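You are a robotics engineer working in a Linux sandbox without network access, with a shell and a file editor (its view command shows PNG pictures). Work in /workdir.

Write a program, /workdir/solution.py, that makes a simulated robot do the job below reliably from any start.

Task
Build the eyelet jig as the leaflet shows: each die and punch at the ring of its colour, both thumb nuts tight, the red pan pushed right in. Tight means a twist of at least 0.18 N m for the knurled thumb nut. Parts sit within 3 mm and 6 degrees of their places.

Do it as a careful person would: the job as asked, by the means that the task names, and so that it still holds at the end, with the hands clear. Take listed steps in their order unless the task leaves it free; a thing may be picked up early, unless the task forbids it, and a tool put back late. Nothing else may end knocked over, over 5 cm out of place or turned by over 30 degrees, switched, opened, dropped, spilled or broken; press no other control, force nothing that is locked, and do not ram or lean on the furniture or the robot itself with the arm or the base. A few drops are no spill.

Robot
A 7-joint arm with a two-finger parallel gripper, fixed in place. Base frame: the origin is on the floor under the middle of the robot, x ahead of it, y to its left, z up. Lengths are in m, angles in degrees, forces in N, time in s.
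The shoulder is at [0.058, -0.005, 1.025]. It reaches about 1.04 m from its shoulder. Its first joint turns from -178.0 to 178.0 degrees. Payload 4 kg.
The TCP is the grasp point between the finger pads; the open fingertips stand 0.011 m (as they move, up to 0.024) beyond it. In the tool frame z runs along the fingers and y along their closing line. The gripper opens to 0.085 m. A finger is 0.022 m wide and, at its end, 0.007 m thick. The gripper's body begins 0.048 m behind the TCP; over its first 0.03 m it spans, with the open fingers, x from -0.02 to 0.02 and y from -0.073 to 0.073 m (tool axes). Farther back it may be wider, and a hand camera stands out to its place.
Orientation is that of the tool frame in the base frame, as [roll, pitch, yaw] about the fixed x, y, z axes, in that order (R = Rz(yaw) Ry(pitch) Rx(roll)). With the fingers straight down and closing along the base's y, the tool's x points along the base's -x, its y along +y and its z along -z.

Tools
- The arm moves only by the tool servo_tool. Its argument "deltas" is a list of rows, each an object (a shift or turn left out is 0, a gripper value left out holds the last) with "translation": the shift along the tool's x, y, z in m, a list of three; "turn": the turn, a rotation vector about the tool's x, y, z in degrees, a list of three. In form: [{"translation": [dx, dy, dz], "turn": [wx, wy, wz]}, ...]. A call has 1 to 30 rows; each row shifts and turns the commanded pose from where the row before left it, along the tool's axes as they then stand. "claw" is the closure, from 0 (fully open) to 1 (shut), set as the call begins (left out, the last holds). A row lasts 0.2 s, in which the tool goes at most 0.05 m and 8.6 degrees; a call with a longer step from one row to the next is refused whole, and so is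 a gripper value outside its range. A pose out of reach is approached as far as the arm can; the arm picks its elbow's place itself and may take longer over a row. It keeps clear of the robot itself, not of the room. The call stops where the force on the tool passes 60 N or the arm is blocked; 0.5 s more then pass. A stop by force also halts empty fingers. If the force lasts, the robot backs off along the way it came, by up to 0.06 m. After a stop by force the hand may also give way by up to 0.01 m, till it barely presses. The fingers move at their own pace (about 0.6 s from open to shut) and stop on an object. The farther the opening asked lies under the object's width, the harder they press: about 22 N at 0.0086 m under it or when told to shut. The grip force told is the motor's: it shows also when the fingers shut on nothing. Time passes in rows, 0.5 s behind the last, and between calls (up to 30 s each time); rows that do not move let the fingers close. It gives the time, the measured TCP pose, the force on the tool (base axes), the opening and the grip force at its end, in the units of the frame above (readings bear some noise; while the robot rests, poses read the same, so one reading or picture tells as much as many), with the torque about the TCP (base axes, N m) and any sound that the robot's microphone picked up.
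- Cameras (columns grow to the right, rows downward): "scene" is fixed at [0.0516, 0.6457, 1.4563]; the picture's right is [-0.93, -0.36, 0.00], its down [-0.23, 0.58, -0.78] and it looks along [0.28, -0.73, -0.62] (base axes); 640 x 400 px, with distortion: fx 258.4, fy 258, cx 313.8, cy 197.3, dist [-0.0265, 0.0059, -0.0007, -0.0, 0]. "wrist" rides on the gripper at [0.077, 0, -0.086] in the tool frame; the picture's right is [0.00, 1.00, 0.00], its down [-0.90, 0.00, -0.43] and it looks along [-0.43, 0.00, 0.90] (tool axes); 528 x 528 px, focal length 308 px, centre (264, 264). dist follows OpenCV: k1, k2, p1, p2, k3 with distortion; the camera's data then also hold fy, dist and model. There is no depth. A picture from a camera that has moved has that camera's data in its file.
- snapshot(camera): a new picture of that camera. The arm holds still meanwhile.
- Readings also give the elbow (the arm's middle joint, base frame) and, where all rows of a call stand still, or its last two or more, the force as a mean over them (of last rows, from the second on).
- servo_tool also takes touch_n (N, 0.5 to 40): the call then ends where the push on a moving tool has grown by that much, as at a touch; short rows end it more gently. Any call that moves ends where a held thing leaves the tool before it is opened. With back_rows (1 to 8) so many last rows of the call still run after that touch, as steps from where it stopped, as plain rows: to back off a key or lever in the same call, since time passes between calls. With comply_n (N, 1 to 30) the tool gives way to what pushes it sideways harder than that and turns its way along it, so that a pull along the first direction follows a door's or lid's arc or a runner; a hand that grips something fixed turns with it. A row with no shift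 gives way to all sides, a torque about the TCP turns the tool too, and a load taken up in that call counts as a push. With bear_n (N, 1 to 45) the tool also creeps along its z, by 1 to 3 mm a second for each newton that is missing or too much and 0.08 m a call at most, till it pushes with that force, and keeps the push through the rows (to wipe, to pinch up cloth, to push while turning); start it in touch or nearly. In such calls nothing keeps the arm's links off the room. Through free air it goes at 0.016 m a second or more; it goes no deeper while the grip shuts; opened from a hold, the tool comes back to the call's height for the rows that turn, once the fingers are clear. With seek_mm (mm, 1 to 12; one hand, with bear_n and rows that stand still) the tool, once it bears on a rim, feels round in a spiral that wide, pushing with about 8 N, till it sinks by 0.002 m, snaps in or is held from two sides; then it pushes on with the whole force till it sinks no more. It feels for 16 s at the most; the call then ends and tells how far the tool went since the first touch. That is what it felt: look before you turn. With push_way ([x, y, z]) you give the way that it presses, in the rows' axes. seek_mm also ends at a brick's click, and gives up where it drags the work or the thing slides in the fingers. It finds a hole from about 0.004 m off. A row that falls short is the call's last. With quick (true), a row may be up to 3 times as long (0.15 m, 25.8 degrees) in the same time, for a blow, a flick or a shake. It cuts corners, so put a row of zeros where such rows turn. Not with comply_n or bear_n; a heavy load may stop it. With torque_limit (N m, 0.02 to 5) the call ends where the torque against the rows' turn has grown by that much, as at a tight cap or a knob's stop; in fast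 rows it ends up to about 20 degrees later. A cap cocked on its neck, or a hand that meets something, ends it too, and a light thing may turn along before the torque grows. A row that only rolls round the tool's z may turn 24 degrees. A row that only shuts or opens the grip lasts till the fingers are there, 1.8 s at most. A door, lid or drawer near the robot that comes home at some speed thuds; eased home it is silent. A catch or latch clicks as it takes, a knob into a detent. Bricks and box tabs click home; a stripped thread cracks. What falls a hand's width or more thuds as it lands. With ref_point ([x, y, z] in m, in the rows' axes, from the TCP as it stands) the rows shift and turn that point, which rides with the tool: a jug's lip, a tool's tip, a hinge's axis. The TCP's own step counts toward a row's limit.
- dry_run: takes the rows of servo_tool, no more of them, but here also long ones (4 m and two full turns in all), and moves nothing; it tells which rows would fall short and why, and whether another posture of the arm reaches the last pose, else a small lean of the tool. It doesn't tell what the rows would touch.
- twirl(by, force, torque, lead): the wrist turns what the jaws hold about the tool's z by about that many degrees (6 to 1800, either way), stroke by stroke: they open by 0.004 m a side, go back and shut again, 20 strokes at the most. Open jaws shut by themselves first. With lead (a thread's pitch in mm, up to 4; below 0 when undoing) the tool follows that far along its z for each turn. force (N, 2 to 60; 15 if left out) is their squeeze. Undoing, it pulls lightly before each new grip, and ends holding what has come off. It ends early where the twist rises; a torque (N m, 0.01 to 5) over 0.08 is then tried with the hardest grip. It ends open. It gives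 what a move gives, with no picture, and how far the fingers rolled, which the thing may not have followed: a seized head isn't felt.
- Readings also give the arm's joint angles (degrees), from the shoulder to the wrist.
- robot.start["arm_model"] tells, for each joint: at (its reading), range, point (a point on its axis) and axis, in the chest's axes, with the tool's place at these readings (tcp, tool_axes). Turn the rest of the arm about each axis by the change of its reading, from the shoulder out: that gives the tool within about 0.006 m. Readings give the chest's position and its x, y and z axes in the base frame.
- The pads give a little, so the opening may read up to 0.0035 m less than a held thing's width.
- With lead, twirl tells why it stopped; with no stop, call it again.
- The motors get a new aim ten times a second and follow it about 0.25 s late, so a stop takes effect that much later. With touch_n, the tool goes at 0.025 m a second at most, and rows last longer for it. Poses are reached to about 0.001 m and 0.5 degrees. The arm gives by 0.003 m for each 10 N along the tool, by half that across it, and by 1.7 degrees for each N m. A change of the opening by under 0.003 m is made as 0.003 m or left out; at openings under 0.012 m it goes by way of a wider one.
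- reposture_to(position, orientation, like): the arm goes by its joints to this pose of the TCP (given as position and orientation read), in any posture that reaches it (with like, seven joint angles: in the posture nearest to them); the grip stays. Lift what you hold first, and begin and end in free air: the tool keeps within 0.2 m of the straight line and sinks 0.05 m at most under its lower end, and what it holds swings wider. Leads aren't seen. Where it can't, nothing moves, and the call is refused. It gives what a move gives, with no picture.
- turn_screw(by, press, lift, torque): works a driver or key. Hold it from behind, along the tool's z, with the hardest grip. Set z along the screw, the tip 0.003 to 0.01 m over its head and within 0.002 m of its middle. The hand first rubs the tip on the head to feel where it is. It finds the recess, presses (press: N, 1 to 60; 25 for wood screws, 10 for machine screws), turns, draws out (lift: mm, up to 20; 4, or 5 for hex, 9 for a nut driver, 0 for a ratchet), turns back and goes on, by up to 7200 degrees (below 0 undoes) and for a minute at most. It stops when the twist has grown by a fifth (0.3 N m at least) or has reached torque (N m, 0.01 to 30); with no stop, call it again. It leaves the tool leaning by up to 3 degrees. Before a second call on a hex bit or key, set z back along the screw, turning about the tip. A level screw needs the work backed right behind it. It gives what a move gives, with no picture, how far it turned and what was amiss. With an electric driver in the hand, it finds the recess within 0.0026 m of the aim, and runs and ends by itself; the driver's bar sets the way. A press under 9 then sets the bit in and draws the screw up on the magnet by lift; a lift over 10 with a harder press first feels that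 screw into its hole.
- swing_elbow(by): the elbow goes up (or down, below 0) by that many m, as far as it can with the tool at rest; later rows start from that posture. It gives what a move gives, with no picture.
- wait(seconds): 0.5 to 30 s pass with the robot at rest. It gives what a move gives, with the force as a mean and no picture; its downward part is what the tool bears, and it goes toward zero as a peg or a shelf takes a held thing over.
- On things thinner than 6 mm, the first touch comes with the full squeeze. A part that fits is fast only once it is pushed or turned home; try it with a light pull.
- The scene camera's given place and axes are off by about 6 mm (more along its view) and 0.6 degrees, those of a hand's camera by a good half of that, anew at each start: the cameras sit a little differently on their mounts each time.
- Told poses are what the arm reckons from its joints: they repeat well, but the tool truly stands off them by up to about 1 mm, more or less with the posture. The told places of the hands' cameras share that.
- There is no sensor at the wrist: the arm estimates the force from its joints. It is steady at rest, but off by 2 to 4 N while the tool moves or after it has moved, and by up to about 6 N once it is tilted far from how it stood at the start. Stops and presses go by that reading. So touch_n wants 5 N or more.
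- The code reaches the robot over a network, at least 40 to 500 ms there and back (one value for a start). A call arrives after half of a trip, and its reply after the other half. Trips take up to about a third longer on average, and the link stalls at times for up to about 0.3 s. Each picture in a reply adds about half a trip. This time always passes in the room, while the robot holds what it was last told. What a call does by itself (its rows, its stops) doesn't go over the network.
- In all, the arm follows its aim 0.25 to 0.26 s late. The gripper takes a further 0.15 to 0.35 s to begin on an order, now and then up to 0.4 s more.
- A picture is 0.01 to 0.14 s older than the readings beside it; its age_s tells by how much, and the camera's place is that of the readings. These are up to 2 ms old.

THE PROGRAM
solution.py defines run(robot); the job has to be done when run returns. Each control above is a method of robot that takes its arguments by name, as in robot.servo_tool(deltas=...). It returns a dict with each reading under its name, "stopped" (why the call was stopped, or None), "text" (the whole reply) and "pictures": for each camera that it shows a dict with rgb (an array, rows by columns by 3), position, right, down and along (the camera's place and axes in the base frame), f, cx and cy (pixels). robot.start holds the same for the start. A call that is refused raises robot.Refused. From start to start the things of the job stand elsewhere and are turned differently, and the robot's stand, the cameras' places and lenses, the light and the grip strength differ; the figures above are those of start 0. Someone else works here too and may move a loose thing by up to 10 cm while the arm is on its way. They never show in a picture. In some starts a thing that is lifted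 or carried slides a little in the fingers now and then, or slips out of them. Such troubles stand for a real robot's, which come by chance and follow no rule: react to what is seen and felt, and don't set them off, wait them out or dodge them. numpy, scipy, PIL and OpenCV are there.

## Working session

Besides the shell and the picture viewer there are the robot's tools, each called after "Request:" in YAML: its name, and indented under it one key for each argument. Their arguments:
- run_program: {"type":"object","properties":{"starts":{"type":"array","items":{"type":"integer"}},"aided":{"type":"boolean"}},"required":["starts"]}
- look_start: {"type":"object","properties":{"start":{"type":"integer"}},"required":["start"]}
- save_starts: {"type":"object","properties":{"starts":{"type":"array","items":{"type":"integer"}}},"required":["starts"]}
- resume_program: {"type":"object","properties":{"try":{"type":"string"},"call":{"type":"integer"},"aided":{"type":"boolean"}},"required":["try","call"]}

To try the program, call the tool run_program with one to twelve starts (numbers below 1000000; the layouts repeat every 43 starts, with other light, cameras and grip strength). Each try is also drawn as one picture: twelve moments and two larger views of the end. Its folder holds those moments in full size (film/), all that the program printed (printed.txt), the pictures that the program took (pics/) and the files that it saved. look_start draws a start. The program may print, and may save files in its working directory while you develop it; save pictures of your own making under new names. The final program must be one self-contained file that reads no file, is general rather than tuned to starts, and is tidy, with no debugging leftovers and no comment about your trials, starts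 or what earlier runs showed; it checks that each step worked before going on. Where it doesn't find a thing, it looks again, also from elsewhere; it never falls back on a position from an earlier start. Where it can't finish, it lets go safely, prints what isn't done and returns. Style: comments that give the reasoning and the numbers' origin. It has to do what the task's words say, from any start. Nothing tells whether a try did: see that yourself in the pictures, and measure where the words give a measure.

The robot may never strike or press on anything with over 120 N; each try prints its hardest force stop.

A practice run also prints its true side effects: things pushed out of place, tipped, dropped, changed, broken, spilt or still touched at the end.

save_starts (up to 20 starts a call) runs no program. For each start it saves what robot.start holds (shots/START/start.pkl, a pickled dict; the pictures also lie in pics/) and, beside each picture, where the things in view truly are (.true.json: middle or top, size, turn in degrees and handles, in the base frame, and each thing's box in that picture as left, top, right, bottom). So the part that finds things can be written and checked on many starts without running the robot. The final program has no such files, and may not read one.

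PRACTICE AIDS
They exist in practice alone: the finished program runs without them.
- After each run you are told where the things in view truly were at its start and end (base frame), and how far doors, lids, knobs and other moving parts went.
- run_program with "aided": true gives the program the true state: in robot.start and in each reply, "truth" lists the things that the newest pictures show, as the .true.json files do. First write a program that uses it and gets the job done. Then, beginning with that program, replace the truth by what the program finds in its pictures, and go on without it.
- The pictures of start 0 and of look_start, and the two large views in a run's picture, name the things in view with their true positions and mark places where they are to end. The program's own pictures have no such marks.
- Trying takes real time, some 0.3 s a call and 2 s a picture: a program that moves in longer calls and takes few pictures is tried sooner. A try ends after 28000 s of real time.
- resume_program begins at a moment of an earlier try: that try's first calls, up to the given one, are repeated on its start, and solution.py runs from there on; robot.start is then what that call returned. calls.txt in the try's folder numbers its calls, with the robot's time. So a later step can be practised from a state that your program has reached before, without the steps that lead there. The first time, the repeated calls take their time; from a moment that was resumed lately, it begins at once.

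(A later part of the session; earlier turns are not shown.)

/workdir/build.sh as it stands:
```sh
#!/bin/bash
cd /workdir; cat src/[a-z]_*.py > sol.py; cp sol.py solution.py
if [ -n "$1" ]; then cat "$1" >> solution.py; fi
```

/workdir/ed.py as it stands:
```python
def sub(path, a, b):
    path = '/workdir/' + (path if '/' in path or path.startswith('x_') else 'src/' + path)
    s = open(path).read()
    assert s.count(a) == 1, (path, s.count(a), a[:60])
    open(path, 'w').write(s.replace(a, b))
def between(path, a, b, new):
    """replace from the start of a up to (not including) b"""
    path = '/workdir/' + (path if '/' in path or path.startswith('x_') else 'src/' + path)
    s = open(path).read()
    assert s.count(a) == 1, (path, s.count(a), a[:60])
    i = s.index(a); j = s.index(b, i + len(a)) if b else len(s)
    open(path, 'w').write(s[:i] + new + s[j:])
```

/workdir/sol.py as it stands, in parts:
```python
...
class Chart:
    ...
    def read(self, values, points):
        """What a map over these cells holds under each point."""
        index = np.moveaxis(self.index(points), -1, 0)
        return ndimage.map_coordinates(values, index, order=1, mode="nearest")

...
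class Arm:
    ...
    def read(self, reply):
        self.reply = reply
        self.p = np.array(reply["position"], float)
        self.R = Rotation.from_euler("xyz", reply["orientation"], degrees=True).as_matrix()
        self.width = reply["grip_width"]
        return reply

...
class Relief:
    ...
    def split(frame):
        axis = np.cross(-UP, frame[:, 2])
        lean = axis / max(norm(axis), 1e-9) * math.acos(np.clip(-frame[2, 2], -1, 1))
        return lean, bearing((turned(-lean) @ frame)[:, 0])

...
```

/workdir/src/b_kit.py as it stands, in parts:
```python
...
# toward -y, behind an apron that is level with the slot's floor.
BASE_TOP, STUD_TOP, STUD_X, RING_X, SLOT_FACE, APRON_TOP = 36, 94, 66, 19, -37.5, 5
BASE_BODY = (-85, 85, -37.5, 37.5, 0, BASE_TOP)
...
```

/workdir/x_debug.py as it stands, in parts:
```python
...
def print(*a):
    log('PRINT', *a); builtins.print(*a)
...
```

```bash
cd /workdir && cat src/f_plan.py
```

```text
# ---------------------------------------------------------------------------
# Planning
# ---------------------------------------------------------------------------

# Where a part is held: the axis along which the fingers close, the width there, the ends of the
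# line on which the pads may bear (mm), and a cost for all but the best place.
GRIPS = {
    "die": [(0, 21.6, (0, 0, 11), (0, 0, 20.7), 0), (2, 20.7, (0, -6, 10.3), (0, 6, 10.3), 6)],
    "punch": [(0, 19.6, (0, 0, 52.5), (0, 0, 62.5), 0), (0, 10.8, (0, 0, 20), (0, 0, 38), 6),
              (0, 10.8, (0, 0, 2), (0, 0, 20), 9), (2, 63.5, (0, -5, 31.7), (0, 5, 31.7), 6)],
    "spacer": [(0, 18.4, (0, 0, 8), (0, 0, 29.8), 0), (2, 29.8, (0, -9, 15), (0, 9, 15), 4)],
    "nut": [(0, 25.4, (0, 0, 5), (0, 0, 14), 0), (2, 14, (0, -8, 7), (0, 8, 7), 4)],
    "bridge": [(1, 28, (0, 0, 0), (0, 0, 16), 0), (2, 16, (0, -14, 8), (0, 14, 8), 0)],
    "pan": [(0, 11.4, (0, -49, 0), (0, -49, 14), 0), (0, 58, (0, 0, 0), (0, 0, 14.5), 3)],
    "base": [(1, 75, (x, 0, 22), (x, 0, BASE_TOP), abs(x) / 15) for x in (0, -30, 30)],
}
# Beyond these tilts the camera or the wrist would be on the bench; only a punch is held higher.
TILTS = (0, 10, 20, 30, 40, 50, 60, -10, -20, -30, -38)
PLAY = 10 * MM  # how much wider than a part the fingers come and go
HOVER = 55 * MM  # how far back the hand stops for a last look
LIFT = 30 * MM  # clears the block's deepest hole and the pan's rim
CLEAR = 1.5 * MM  # the least gap to anything; poses are known to about 1 mm
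AMPLE = 12 * MM  # the gap that is kept to the sides on the way, and that makes a grasp free of cost
HEADROOM = 15 * MM  # the gap that is kept below; the arm cuts corners by up to half of it


class Room:
    """The things and the fixtures that the hand and its load have to keep clear of."""

    def __init__(self, things, fixtures, bench_z, daring=0.0):
        self.fixtures, self.bench_z, self.daring = fixtures, bench_z, daring
        self.skins = [thing.skin for thing in things]
        self.middles = np.array([thing.middle for thing in things]).reshape(-1, 3)
        self.reach = np.array([thing.shape.radius for thing in things]) + AMPLE

    def gaps(self, body):
        """The body's distance from the bench, and from each obstacle that may be near."""
        skin, near = body.skin, np.flatnonzero(body.distance(self.middles) < self.reach)
        # Fixtures are known less well than parts.
        gaps = [fixture.distance(skin).min() - 2 * MM for fixture in self.fixtures]
        gaps += [body.distance(self.skins[i]).min() for i in near]
        return np.r_[skin[:, 2].min() - self.bench_z, np.array(gaps) + self.daring]

    def roofs(self, part):
        """The skins of the things that hang over the part."""
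        top = part.top
        return [skin for skin in self.skins if skin[:, 2].min() > top and in_the_way(part, skin)]

    def crowding(self, bodies):
        """0 if all the bodies have ample room, more the tighter it is, inf if one clashes."""
        worst = 0.0
        for body in bodies:
            gaps = self.gaps(body)
            if gaps.min() < CLEAR:
                return np.inf
            worst = max(worst, 4 * ((1 - gaps[1:] / AMPLE).clip(0) ** 2).sum())
        return worst


class Grasp:
    """A tool pose (p, R) on a part; `lying` is the part in the tool's frame."""

    def __init__(self, part, p, R, width, cost):
        self.part, self.p, self.R, self.width, self.cost = part, p, R, width, cost
        self.lying = part.at((part.p - p) @ R, R.T @ part.R)

    def held(self):
        """The part in the tool's frame once the fingers have laid it flat against their pads."""
        across = max([*self.lying.R.T, *-self.lying.R.T], key=lambda axis: axis[1])
        return moved(self.lying, np.r_[0, 0, 0, np.cross(across, (0, 1, 0))])

    def pose_for(self, goal):
        return pose_for(self.held, goal)


def carried(held, p, R):
    return held.at(p + R @ held.p, R @ held.R)


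def pose_for(held, goal):
    """The tool pose that brings the held part to the goal."""
    R = goal.R @ held.R.T
    return goal.p - R @ held.p, R


def grasps(part, arm, bench_z, tilts=TILTS, step=15):
    """All reachable ways to take the part with a level closing line, cheapest first."""
    spins = [part]
    if part.kind not in LARGE:
        # A round part is given the spin that puts its x on the closing line.
        axis = part.R[:, 2]
        ways = range(0, 180, step) if abs(axis[2]) > 0.99 else [bearing(axis) + 90]
        sides = [np.cross(axis, level(way)) / norm(np.cross(axis, level(way))) for way in ways]
        spins = [part.at(part.p, np.c_[np.cross(side, axis), side, axis]) for side in sides]
        if part.kind == "spacer" and abs(axis[2]) < 0.99:
            # Its ends are alike, so it may be stood on either.
            spins += [moved(spun, np.r_[0, 0, 0, spun.R[:, 0] * np.pi]) for spun in spins]
    found = []
    for spun, (axis, width, *ends, extra) in itertools.product(spins, GRIPS[part.kind]):
        if abs(spun.R[2, axis]) > 0.35:
            continue
        line, tip = spun.world(np.linspace(*ends, 21) * MM), fingertip(width * MM)
        for side, tilt in itertools.product((-90, 90), tilts):
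            R = tool_frame(bearing(spun.R[:, axis]) + side, tilt)
            strain = arm.strain(line[10] - R[:, 2] * tip, R)
            if strain == np.inf:
                continue
            # The hand hides a pan that points away from the camera.
            blind = part.kind == "pan" and R[:, 0] @ part.R[:, 1] < 0
            # The line's middle lies `inset` behind the fingertips and `aside` of the pads' middle.
            for inset, aside in itertools.product((14, 10, 7, 5, 3, 2), (0, -4, 4, -7, 7, -9, 9)):
                p = line[10] - R @ (aside * MM, 0, tip - inset * MM)
                x, _, z = ((line - p) @ R).T
                bearing_on = (np.abs(x) < PAD_HALF - CLEAR) & (z < tip - CLEAR)
                contact = bearing_on.mean() * norm(line[0] - line[-1]) / MM
                lowest = p[2] + R[2, 2] * tip - abs(R[2, 0]) * PAD_HALF
                if contact >= 4 and lowest > bench_z + CLEAR:
                    cost = (abs(tilt) / 8 + 2 * strain + max(9 - contact, 0) + abs(aside) / 3
                            + max(5 - inset, 0) / 2 + extra + 4 * blind)
                    found.append(Grasp(spun, p, R, width * MM, cost))
    return sorted(found, key=lambda grasp: grasp.cost)


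class Goal:
    """A pose for a part, and the part's shifts from it on its way there."""

    def __init__(self, part, way, cost=0.0):
        self.part, self.way, self.cost = part, way, cost


def from_above(height):
    return [UP * height * share for share in (0, 0.3, 0.6, 1)]


def placing_cost(grasp, goal, arm, room):
    """What it costs to lower the part to the goal, open the fingers and draw them out."""
    p, R = grasp.pose_for(goal.part)
    strain = max(arm.strain(p + shift, R) for shift in (goal.way[0], goal.way[-1]))
    # The nearer the hand is to level, the less its camera sees of the place.
    lean = math.degrees(math.acos(np.clip(-R[2, 2], -1, 1)))
    if strain == np.inf or lean > 66:
        return np.inf
    opened = (hand(p + UP * rise, R, grasp.width + PLAY) for rise in (0, 0.015, 0.04))
    shut = (hand(p + shift, R, grasp.width) for shift in goal.way)
    return (2 * strain + (max(lean - 30, 0) / 15) ** 2 + arm.shyness(p, R)
            + room.crowding(itertools.chain(shut, opened)))


def taking_cost(grasp, arm, room, lift):
    """What it costs to come along the tool's axis with open fingers, shut them and lift. A part
    under the bridge is first drawn back the way the hand came."""
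    p, R, back = grasp.p, grasp.R, -grasp.R[:, 2] * HOVER
    roofs = room.roofs(grasp.part) if lift else []
    out = [back / 3, back * 2 / 3, back, back + UP * lift] if roofs else [UP * lift / 2, UP * lift]
    if np.inf in (arm.strain(p + out[-1], R), arm.strain(p + back, R)):
        return np.inf
    part = grasp.part
    if (hand(p, R, grasp.width + PLAY).distance(part.skin).min() < CLEAR
            or any(part.distance(roof - shift).min() < 0 for roof in roofs for shift in out)):
        return np.inf
    opened = (hand(p + back * share, R, grasp.width + PLAY) for share in (0, 0.2, 0.5, 1))
    shut = (hand(p + shift, R, grasp.width) for shift in [0 * UP] + out)
    return arm.shyness(p, R) + room.crowding(itertools.chain(opened, shut))


def plan_transfer(part, goals, arm, room, floor, step=15):
    """The cheapest (grasp, goal) that takes the part to one of the goals, or None.
    The fingertips stay above the height `floor`."""
    best, least, plan, known = np.inf, 0.0, None, {}
    for grasp in grasps(part, arm, floor, step=step):
        # No grasp is likely to make the placing much cheaper than it has been so far.
        if grasp.cost + least + 0.3 >= best:
            break
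        # Grasps of a round part from different sides come to the same at the goal.
        held = tuple(np.round(np.r_[grasp.held.p / MM, grasp.held.R.ravel() * 20]))
        if known.get(held) == []:
            continue
        taking = grasp.cost + taking_cost(grasp, arm, room, LIFT)
        if taking + least >= best:
            continue
        if held not in known:
            known[held], poses = [], [grasp.pose_for(goal.part) for goal in goals]
            # Goals on the bench come by the hundred, best first; a few good ones are enough.
            for goal, pose in zip(goals, poses):
                if len(known[held]) < 24 and taking + goal.cost < best + 2:
                    cost = goal.cost + placing_cost(grasp, goal, arm, room)
                    known[held] += [(cost, arm.joints(*pose)[6], goal)] if cost < np.inf else []
        roll = arm.joints(grasp.p, grasp.R)[6]
        for cost, roll_there, goal in known[held]:
            total = taking + cost + abs(roll_there - roll) / 150
            if total < best:
                best, least, plan = total, min(cost, 3.0), (grasp, goal)
    # A part in a nook may be open to a narrow range of headings only.
    return plan if plan or known or step == 5 else plan_transfer(part, goals, arm, room, floor, 5)


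def plan_drawing(part, arm, room):
    """A rough grasp on a fallen part and a level shift that gives the part more room, or None."""
    def freedom(shift):
        return min(room.gaps(part.at(part.p + shift))[1:].min(initial=AMPLE), 3 * AMPLE)

    if part.kind in LARGE or part.tilt < 10 and part.kind == "punch":
        return None
    now, options = freedom(UP * 2 * MM), []
    ways = [level(way) * 0.035 + UP * 2 * MM for way in range(0, 360, 15)]
    ways = [way for way in ways
            if freedom(way / 3) > min(now, CLEAR) - MM and freedom(way) > now + 8 * MM]
    ways.sort(key=freedom, reverse=True)
    for heading, tilt, aside in lattice(range(0, 360, 10), (0, 20, 40), (0, -5, 5, -9, 9)):
        R = tool_frame(heading, tilt)
        across = (part.skin - part.middle) @ R[:, 1]
        # The fingertips go below the part's middle, as far as the floor lets them.
        depth = min(part.middle[2] - part.bottom - 2.5 * MM - abs(R[2, 0]) * PAD_HALF, 6 * MM)
        p = (part.middle - UP * depth
             + R @ (aside * MM, (across.min() + across.max()) / 2, -fingertip(0)))
        options.append(Grasp(part, p, R, np.ptp(across), tilt / 8 + abs(aside) / 3))
    options = [(grasp.cost + taking_cost(grasp, arm, room, 0), grasp) for grasp in options
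               if ways and grasp.width + PLAY < OPEN]
    for cost, grasp in sorted(options, key=lambda option: option[0]):
        for way in ways if cost < np.inf else ():
            hands = (hand(grasp.p + way * share, grasp.R, grasp.width + PLAY) for share in (0.5, 1))
            if arm.strain(grasp.p + way + UP * HOVER, grasp.R) + room.crowding(hands) < np.inf:
                return grasp, way
    return None


class Relief:
    """The heights of all that stands in a room, each thing widened by the gap kept on the way."""

    CELL, SIZE = 4 * MM, 350

    def __init__(self, room, centre):
        self.corner = centre[:2] - self.CELL * self.SIZE / 2
        points = np.vstack(room.skins + [fixture.skin for fixture in room.fixtures])
        heights = np.full((self.SIZE, self.SIZE), room.bench_z, np.float32)
        np.maximum.at(heights, self.cells(points), points[:, 2])
        disc = cv2.getStructuringElement(cv2.MORPH_ELLIPSE, (2 * round(AMPLE / self.CELL) + 1,) * 2)
        self.heights = cv2.dilate(heights, disc)

    def cells(self, points):
        index = ((points[..., :2] - self.corner) / self.CELL).astype(int).clip(0, self.SIZE - 1)
        return index[..., 0], index[..., 1]

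    def lowest(self, track, bodies):
        """For each point of a track, the tool's least height with its body's points there."""
        return (self.heights[self.cells(track[:, None] + bodies)] - bodies[..., 2]).max(1)


def turnings(R0, R1):
    """Ways from one tool frame to another: the degrees, and the frame at a share. They go either
    way round, and then also by way of the upright hand, which keeps the wrist bent."""
    def split(frame):
        axis = np.cross(-UP, frame[:, 2])
        lean = axis / max(norm(axis), 1e-9) * math.acos(np.clip(-frame[2, 2], -1, 1))
        return lean, bearing((turned(-lean) @ frame)[:, 0])

    def frame(swing, span, share):
        lean = lean0 * max(1 - share / span, 0) + lean1 * max(1 - (1 - share) / span, 0)
        return turned(lean) @ tool_frame(heading0 + swing * share)

    (lean0, heading0), (lean1, heading1) = split(R0), split(R1)
    short = wrap(heading1 - heading0)
    straight, by_upright = norm(lean1 - lean0), 2 * max(norm(lean0), norm(lean1))
    return [(abs(swing) + math.degrees(leaning), functools.partial(frame, swing, span))
            for span, leaning in ((1, straight), (0.5, by_upright))
            for swing in (short, short - math.copysign(360, short))]


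def pace(points, turn, step):
    """How many rows it takes to each of the points, at `step` and 7 degrees a row at most."""
    rows = np.maximum(np.linalg.norm(np.diff(points, axis=0), axis=1) / step,
                      turn / 7 / (len(points) - 1))
    return np.r_[0, np.cumsum(rows)]


def paced(points, turn, frame, step):
    """A pose for each row along the points, with two slower rows at each end."""
    rows = pace(points, turn, step)
    if rows[-1] < 0.01:
        return []
    count = math.ceil(rows[-1]) + 2
    speeds = np.minimum(np.minimum(np.arange(count) + 1, count - np.arange(count)), 3)
    at = np.interp(np.cumsum(speeds) / speeds.sum() * rows[-1], rows, np.linspace(0, 1, len(rows)))
    shares = np.linspace(0, 1, len(points))
    return [(np.array([np.interp(share, shares, axis) for axis in points.T]), frame(share))
            for share in at]


def plan_route(arm, room, end, width, held=None, ground=None):
    """Poses from the arm's aim to the end pose: up, across and down; or None.

    The empty hand keeps above the punches' height if it can reach so, in case one was moved.
    A part is carried slowly, low and round things rather than over them, so that it stays on
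    the bench should it slip out; a fall counts for more near the edges of the `ground`.
    """
    (p0, R0), (p1, R1) = (arm.aim_p, arm.aim_R), end
    relief = Relief(room, (p0 + p1) / 2)
    body = np.vstack([hand(*end, width).shape.skin] + ([held.skin] if held else []))
    step, floors = (0.018, [0]) if held else (0.035, [0.085, 0.04, 0])
    # A long part can slide further down in the pads than a short one before it is out of them.
    headroom = HEADROOM + (np.ptp(carried(held, *end).skin[:, 2]) / 5 if held else 0)
    bends = lattice(*[spread(0.24, 0.08 if held else 0.24)] * 2, [0])
    for turn, frame in turnings(R0, R1):
        shares = np.linspace(0, 1, max(round(norm(p1 - p0) / 0.01) + 20, round(turn / 4)))
        bodies = body @ np.array([frame(share).T for share in shares])
        under = bodies[..., 2].min(1)
        # The path rises by 20 mm from one point to the next at most, and a point early.
        ramp = 0.02 * (np.abs(np.subtract.outer(*[np.arange(len(shares))] * 2)) - 1).clip(0)
        options = []
        for bend in bends:
            track = p0 + np.outer(shares, p1 - p0) + np.outer(2 * shares * (1 - shares), bend)
            lowest = relief.lowest(track, bodies) + headroom
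            for floor in floors:
                z = np.maximum(lowest + floor / 4, room.bench_z + headroom + floor - under)
                z = (z - ramp).max(1)
                path = np.c_[track[:, :2], z if held else np.maximum(z, track[:, 2])]
                whole = np.vstack([p0, path, p1])
                risk = 1 - 5 * floor
                if held:
                    fall = (whole[:, 2] + np.r_[under[0], under, under[-1]] - room.bench_z) / 0.02
                    risk = 1 + fall[1:] * (1 + (0.1 - ground.from_edges(whole[1:])).clip(0) / 0.04)
                options.append((np.sum(risk * np.diff(pace(whole, turn, step))), path))
        for _, path in sorted(options, key=lambda option: option[0]):
            poses = (paced(np.array([p0, path[0]]), 0, lambda _: R0, step)
                     + paced(path, turn, frame, step)
                     + paced(np.array([path[-1], p1]), 0, lambda _: R1, step))
            if not poses or arm.can_follow(poses):
                return poses
    return None


def plan_of(shape):
    """Points that stand for the shape's plan, 8 mm apart."""
    return np.unique(np.round(shape / (8 * MM)) * (8 * MM, 8 * MM, 0), axis=0)


def rim_of(x0, x1, y0, y1, *_):
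    """Points round a box's plan (mm)."""
    corners = np.array([(x0, y0, 0), (x1, y0, 0), (x1, y1, 0), (x0, y1, 0)]) * MM
    return np.vstack([np.linspace(a, b, 2 + int(norm(b - a) / (8 * MM)))
                      for a, b in zip(corners, np.roll(corners, 1, axis=0))])


def distance_map(chart, points):
    """How far each of the chart's cells is from the nearest of the points, seen from above."""
    index = np.round(chart.index(points)).astype(int).clip(0, len(chart.steps) - 1)
    empty = np.ones(chart.cells.shape[:2], bool)
    empty[index[:, 0], index[:, 1]] = False
    return ndimage.distance_transform_edt(empty) * chart.cell


def resting_goals(part, tilts, drop, ground, taken, arm):
    """Goals on free bench within easy reach, the roomiest and nearest first."""
    chart = ground.chart
    free = np.minimum(ground.inland, distance_map(chart, taken))
    spots = chart.cells[::6, ::6][free[::6, ::6] > 0.02]
    radius = np.linalg.norm((spots - arm.shoulder)[:, :2], axis=1)
    costs = (np.linalg.norm(spots - part.p, axis=1) / 0.15 + (radius - 0.62).clip(0) / 0.02
             + (0.42 - radius).clip(0) / 0.02)
    models = [at_rest(part.kind, part.colour, tilt) for tilt in tilts]
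    models = [model.at(rot(2, yaw) @ model.p, rot(2, yaw) @ model.R)
              for model in models for yaw in range(0, 360, 15)]
    room = np.array([chart.read(free, spots[:, None] + plan_of(model.skin)).min(1)
                     for model in models]).T
    # To stand a lying part up, the hand leans toward its head. It leans furthest sideways: toward
    # the robot the wrist gets straight, and away from it the elbow.
    outward = (spots - arm.shoulder) * (1, 1, 0) / radius[:, None]
    heads = np.array([model.R[:, 2] for model in models]) * (part.kind not in LARGE)
    facing = 4 * np.abs(outward @ heads.T)
    costs = np.where(room > 8 * MM, costs[:, None] + (0.05 - room).clip(0) / 0.01 + facing, np.inf)
    goals = []
    while len(goals) < 200 and costs.size and costs.min() < np.inf:
        spot = costs.min(1).argmin()
        goals += [Goal(model.at(model.p + spots[spot] + UP * drop), from_above(HEADROOM), cost)
                  for model, cost in zip(models, costs[spot]) if cost < np.inf]
        costs[np.linalg.norm(spots - spots[spot], axis=1) < 0.03] = np.inf
    return sorted(goals, key=lambda goal: goal.cost)


# The base's plan, and the lane in which the pan and the fingers start before its slot.
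FOOTPRINT = np.vstack([rim_of(*BASE_BODY), rim_of(*APRON)])
LANE = lattice(spread(30, 10), np.arange(-134, -60, 8), [0]) * MM
PAN_RUN = 68 * MM  # from the pan's home till its tray is 5 mm clear of the slot


def pan_goal(base):
    """The slot is 2.5 mm higher than the pan, so the pan runs in 1.2 mm above its floor."""
    pan = Thing("pan", base.world(np.array(PAN_HOME) * MM + UP * 1.2 * MM), base.R, "red")
    out = -base.R[:, 1] * PAN_RUN
    return Goal(pan, [0 * out, out / 2, out, out + UP * HEADROOM])


def sliding(base, site):
    """The base's poses on its way to the site, at most 8 mm and 3 degrees apart."""
    turn = wrap(site.yaw - base.yaw)
    count = max(1, math.ceil(norm(site.p - base.p) / (8 * MM)), math.ceil(abs(turn) / 3))
    return [base.at(base.p + (site.p - base.p) * i / count, rot(2, base.yaw + turn * i / count))
            for i in range(count + 1)]


def plan_slide(base, site, arm, room, aboard):
    """The grasp with which the base can be slid to the site, or None. The room `aboard` holds
    the parts that go with the base."""
    stops = sliding(base, site)
    stops = stops[::4] + stops[-1:]
    for grasp in grasps(base, arm, room.bench_z, [0]):
        poses = [grasp.pose_for(stop) for stop in stops]
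        hovers = [(p + UP * HOVER, R) for p, R in (poses[0], poses[-1])]
        if all(arm.strain(*pose) < np.inf for pose in poses + hovers):
            rolls = [arm.joints(*pose)[6] for pose in poses]
            closing = (hand(*poses[0], width) for width in (OPEN, grasp.width))
            if (np.abs(np.diff(rolls)).max() < 90 and aboard.crowding(closing) < np.inf
                    and room.crowding(hand(*pose, OPEN) for pose in poses + hovers) < np.inf):
                return grasp
    return None


def in_the_way(part, points):
    """Whether a part on the bench is within 6 mm of any of these points, seen from above."""
    apart = np.linalg.norm((points - part.middle)[:, :2], axis=1)
    near = points[apart < part.shape.radius + 6 * MM]
    return len(near) > 0 and KDTree(near[:, :2]).query(part.skin[:, :2])[0].min() < 6 * MM


def plan_site(base, with_pan, fixed, shunned, loose, ground, arm, room, aboard):
    """Where to build: the base's pose, the points it sweeps on its way there, and the pan's lane.

    The studs must be in reach of the upright hand, and the pan needs its lane. The base stays
    if it can, else it goes the shortest way that disturbs the fewest loose parts. It has to draw
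    back from the `shunned` ones among the fixed things. `room` holds the fixed things only.
    """
    chart, solid = ground.chart, ground.room
    for thing in fixed:
        solid = np.minimum(solid, distance_map(chart, thing.skin))
    for wall in room.fixtures[:-1]:
        gaps = wall.distance(chart.cells[::2, ::2].reshape(-1, 3) + UP * 5 * MM)
        solid = np.minimum(solid, cv2.resize(gaps.reshape(chart.cells[::2, ::2].shape[:2]),
                                             solid.shape))
    lane = LANE if with_pan else LANE[:0]
    clutter = [distance_map(chart, part.skin) for part in loose]
    nooks = [distance_map(chart, part.skin) for part in shunned]
    shifts = lattice(spread(0.14, 0.01), spread(0.1, 0.02), [0]) @ chart.R.T
    options = []
    for turn in spread(180, 10)[1:]:
        R = rot(2, base.yaw + turn)
        points = (base.p + shifts)[:, None] + np.vstack([FOOTPRINT, lane]) @ R.T
        studs = (base.p + shifts - arm.shoulder)[:, None] + np.outer((-1, 1), R[:, 0]) * STUD_X * MM
        radius = np.linalg.norm(studs[..., :2], axis=2).max(1)
        gap = np.minimum(chart.read(solid, points).min(1),
                         chart.read(ground.inland, points[:, :len(FOOTPRINT)]).min(1))
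        stays = (turn == 0) & ~shifts.any(1)
        # The arm is straight at 0.72 m. A new site has more to spare, as sliding is not exact.
        good = np.where(stays, (gap > 0) & (radius < 0.695), (gap > 8 * MM) & (radius < 0.685))
        cost = (np.linalg.norm(shifts, axis=1) / 0.03 + abs(turn) / 30 + 20
                + (radius - 0.65).clip(0) / 0.015 + (0.025 - gap).clip(0) / 0.008) * ~stays
        for near in nooks:
            # The hand's body stands out by 75 mm.
            apart = chart.read(near, points[:, :len(FOOTPRINT)]).min(1)
            good &= apart > chart.read(near, base.world(FOOTPRINT)).min() + 0.03
            cost += (0.075 - apart).clip(0) / 0.01
        options += [(cost[i], base.at(base.p + shifts[i], R)) for i in np.flatnonzero(good)]
    best, plan = np.inf, None
    start_gap = min(chart.read(solid, base.world(FOOTPRINT)).min() - MM, 4 * MM)
    for cost, site in sorted(options, key=lambda option: option[0]):
        if cost >= best:
            break
        swept = np.vstack([stop.world(FOOTPRINT) for stop in sliding(base, site)])
        if chart.read(solid, swept).min() < start_gap:
            continue
        swept = swept if cost else swept[:0]
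        needed = np.vstack([swept, site.world(lane)])
        blockers = sum(chart.read(near, needed).min(initial=np.inf) < 6 * MM for near in clutter)
        total = cost + 1.5 * blockers
        if total >= best or (cost and not plan_slide(base, site, arm, room, aboard)):
            continue
        if with_pan:
            goal, there = pan_goal(site), Room(fixed + [site], room.fixtures, room.bench_z)
            total += min((grasp.cost + placing_cost(grasp, goal, arm, there) for grasp in grasps(
                goal.part, arm, room.bench_z + APRON_TOP * MM, [0])[:4]), default=np.inf) / 2
        if total < best:
            best, plan = total, (site, swept, site.world(lane))
    return plan
```

```bash
cd /workdir && cat > /tmp/unused.py <<'EOF'
import ast,collections,re
src=open('/workdir/sol.py').read(); t=ast.parse(src)
loads=collections.Counter()
for n in ast.walk(t):
    if isinstance(n,ast.Name) and isinstance(n.ctx,ast.Load): loads[n.id]+=1
    if isinstance(n,ast.Attribute) and isinstance(n.ctx,ast.Load): loads[n.attr]+=1
for n in ast.walk(t):
    if isinstance(n,(ast.FunctionDef,ast.ClassDef)) and not loads[n.name] and not n.name.startswith('__'): print('unused def',n.name,n.lineno)
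    if isinstance(n,ast.Attribute) and isinstance(n.ctx,ast.Store) and not loads[n.attr]: print('unused attr',n.attr,n.lineno)
    if isinstance(n,ast.FunctionDef):
        l={m.id for m in ast.walk(n) if isinstance(m,ast.Name) and isinstance(m.ctx,ast.Load)}
        for m in ast.walk(n):
            if isinstance(m,ast.Name) and isinstance(m.ctx,ast.Store) and m.id not in l and m.id!='_': print('unused local',n.name,m.id,m.lineno)
        for a in n.args.args:
            if a.arg not in l and a.arg!='self': print('unused arg',n.name,a.arg)
for n in t.body:
    if isinstance(n,ast.Assign):
        for m in ast.walk(n):
            if isinstance(m,ast.Name) and isinstance(m.ctx,ast.Store) and not loads[m.id]: print('unused const',m.id)
# undefined names
import builtins
defs=set(dir(builtins))
for n in ast.walk(t):
    if isinstance(n,(ast.FunctionDef,ast.ClassDef)): defs.add(n.name)
    if isinstance(n,ast.Name) and isinstance(n.ctx,ast.Store): defs.add(n.id)
    if isinstance(n,ast.arg): defs.add(n.arg)
    if isinstance(n,ast.alias): defs.add((n.asname or n.name).split('.')[0])
    if isinstance(n,ast.ExceptHandler) and n.name: defs.add(n.name)
print('undefined',[n.id for n in ast.walk(t) if isinstance(n,ast.Name) and n.id not in defs])
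EOF
python3 /tmp/unused.py; export OMP_NUM_THREADS=1; (timeout 500 python3 t12.py 0 3 2>&1 | tail -15) ; cp -r src bak/src_h
```

```text
unused const SLOT_FACE
undefined []
runs/011_start43 0 1 33
  bridge         0 h134 t0 r0.52 s0.0 c0.0 gap104 -> h94 t0 r0.48 s0.0 gap52 ASIDE tilt0 c4.1 6s
  pan            0 h71 t0 r0.62 s0.0 c0.0 gap26 -> h57 t0 r0.52 s0.0 gap201 ASIDE tilt0 c3.9 6s
  spacer         0 h-110 t0 r0.62 s0.0 c0.0 gap14 -> h-105 t0 r0.61 s0.0 gap180 ASIDE tilt0 c0.7 6s
  SLIDE [-100.08  -19.62] -30 c0.0 4s
runs/012_start45 2 1 8

runs/012_start47 4 1 12
  SLIDE [-20. -20.] 10 c0.0 2s
```

```bash
cd /workdir && export OMP_NUM_THREADS=1; (timeout 500 python3 t8.py 0 2 2>&1 | tail -15); df -h /workdir | tail -1
```

```text
start43 11 back -0.2 leaf [ 0.61 -7.69  2.29  9.31] bri92 pan83 blo82 spa87 spa86 die84 die81 pun81 nut76 nut75 pun72 46
start45 11 back 0.7 leaf [ -1.45 -11.11   1.01   8.89] bri93 pan85 blo74 die84 spa83 pun81 spa80 nut78 pun77 nut76 die74 49
/dev/vda        252G   11G   72G  13% /
```

```bash
cd /workdir && grep -n SLOT_FACE src/*.py x_*.py t*.py | head; python3 - <<'EOF'
import sys; sys.path.insert(0,'/workdir')
from ed import *
sub('src/b_kit.py',"BASE_TOP, STUD_TOP, STUD_X, RING_X, SLOT_FACE, APRON_TOP = 36, 94, 66, 19, -37.5, 5","BASE_TOP, STUD_TOP, STUD_X, RING_X, APRON_TOP = 36, 94, 66, 19, 5")
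EOF
./build.sh x_debug.py && python3 -c "import solution" && echo ok
```

```text
src/b_kit.py:9:BASE_TOP, STUD_TOP, STUD_X, RING_X, SLOT_FACE, APRON_TOP = 36, 94, 66, 19, -37.5, 5
ok
```

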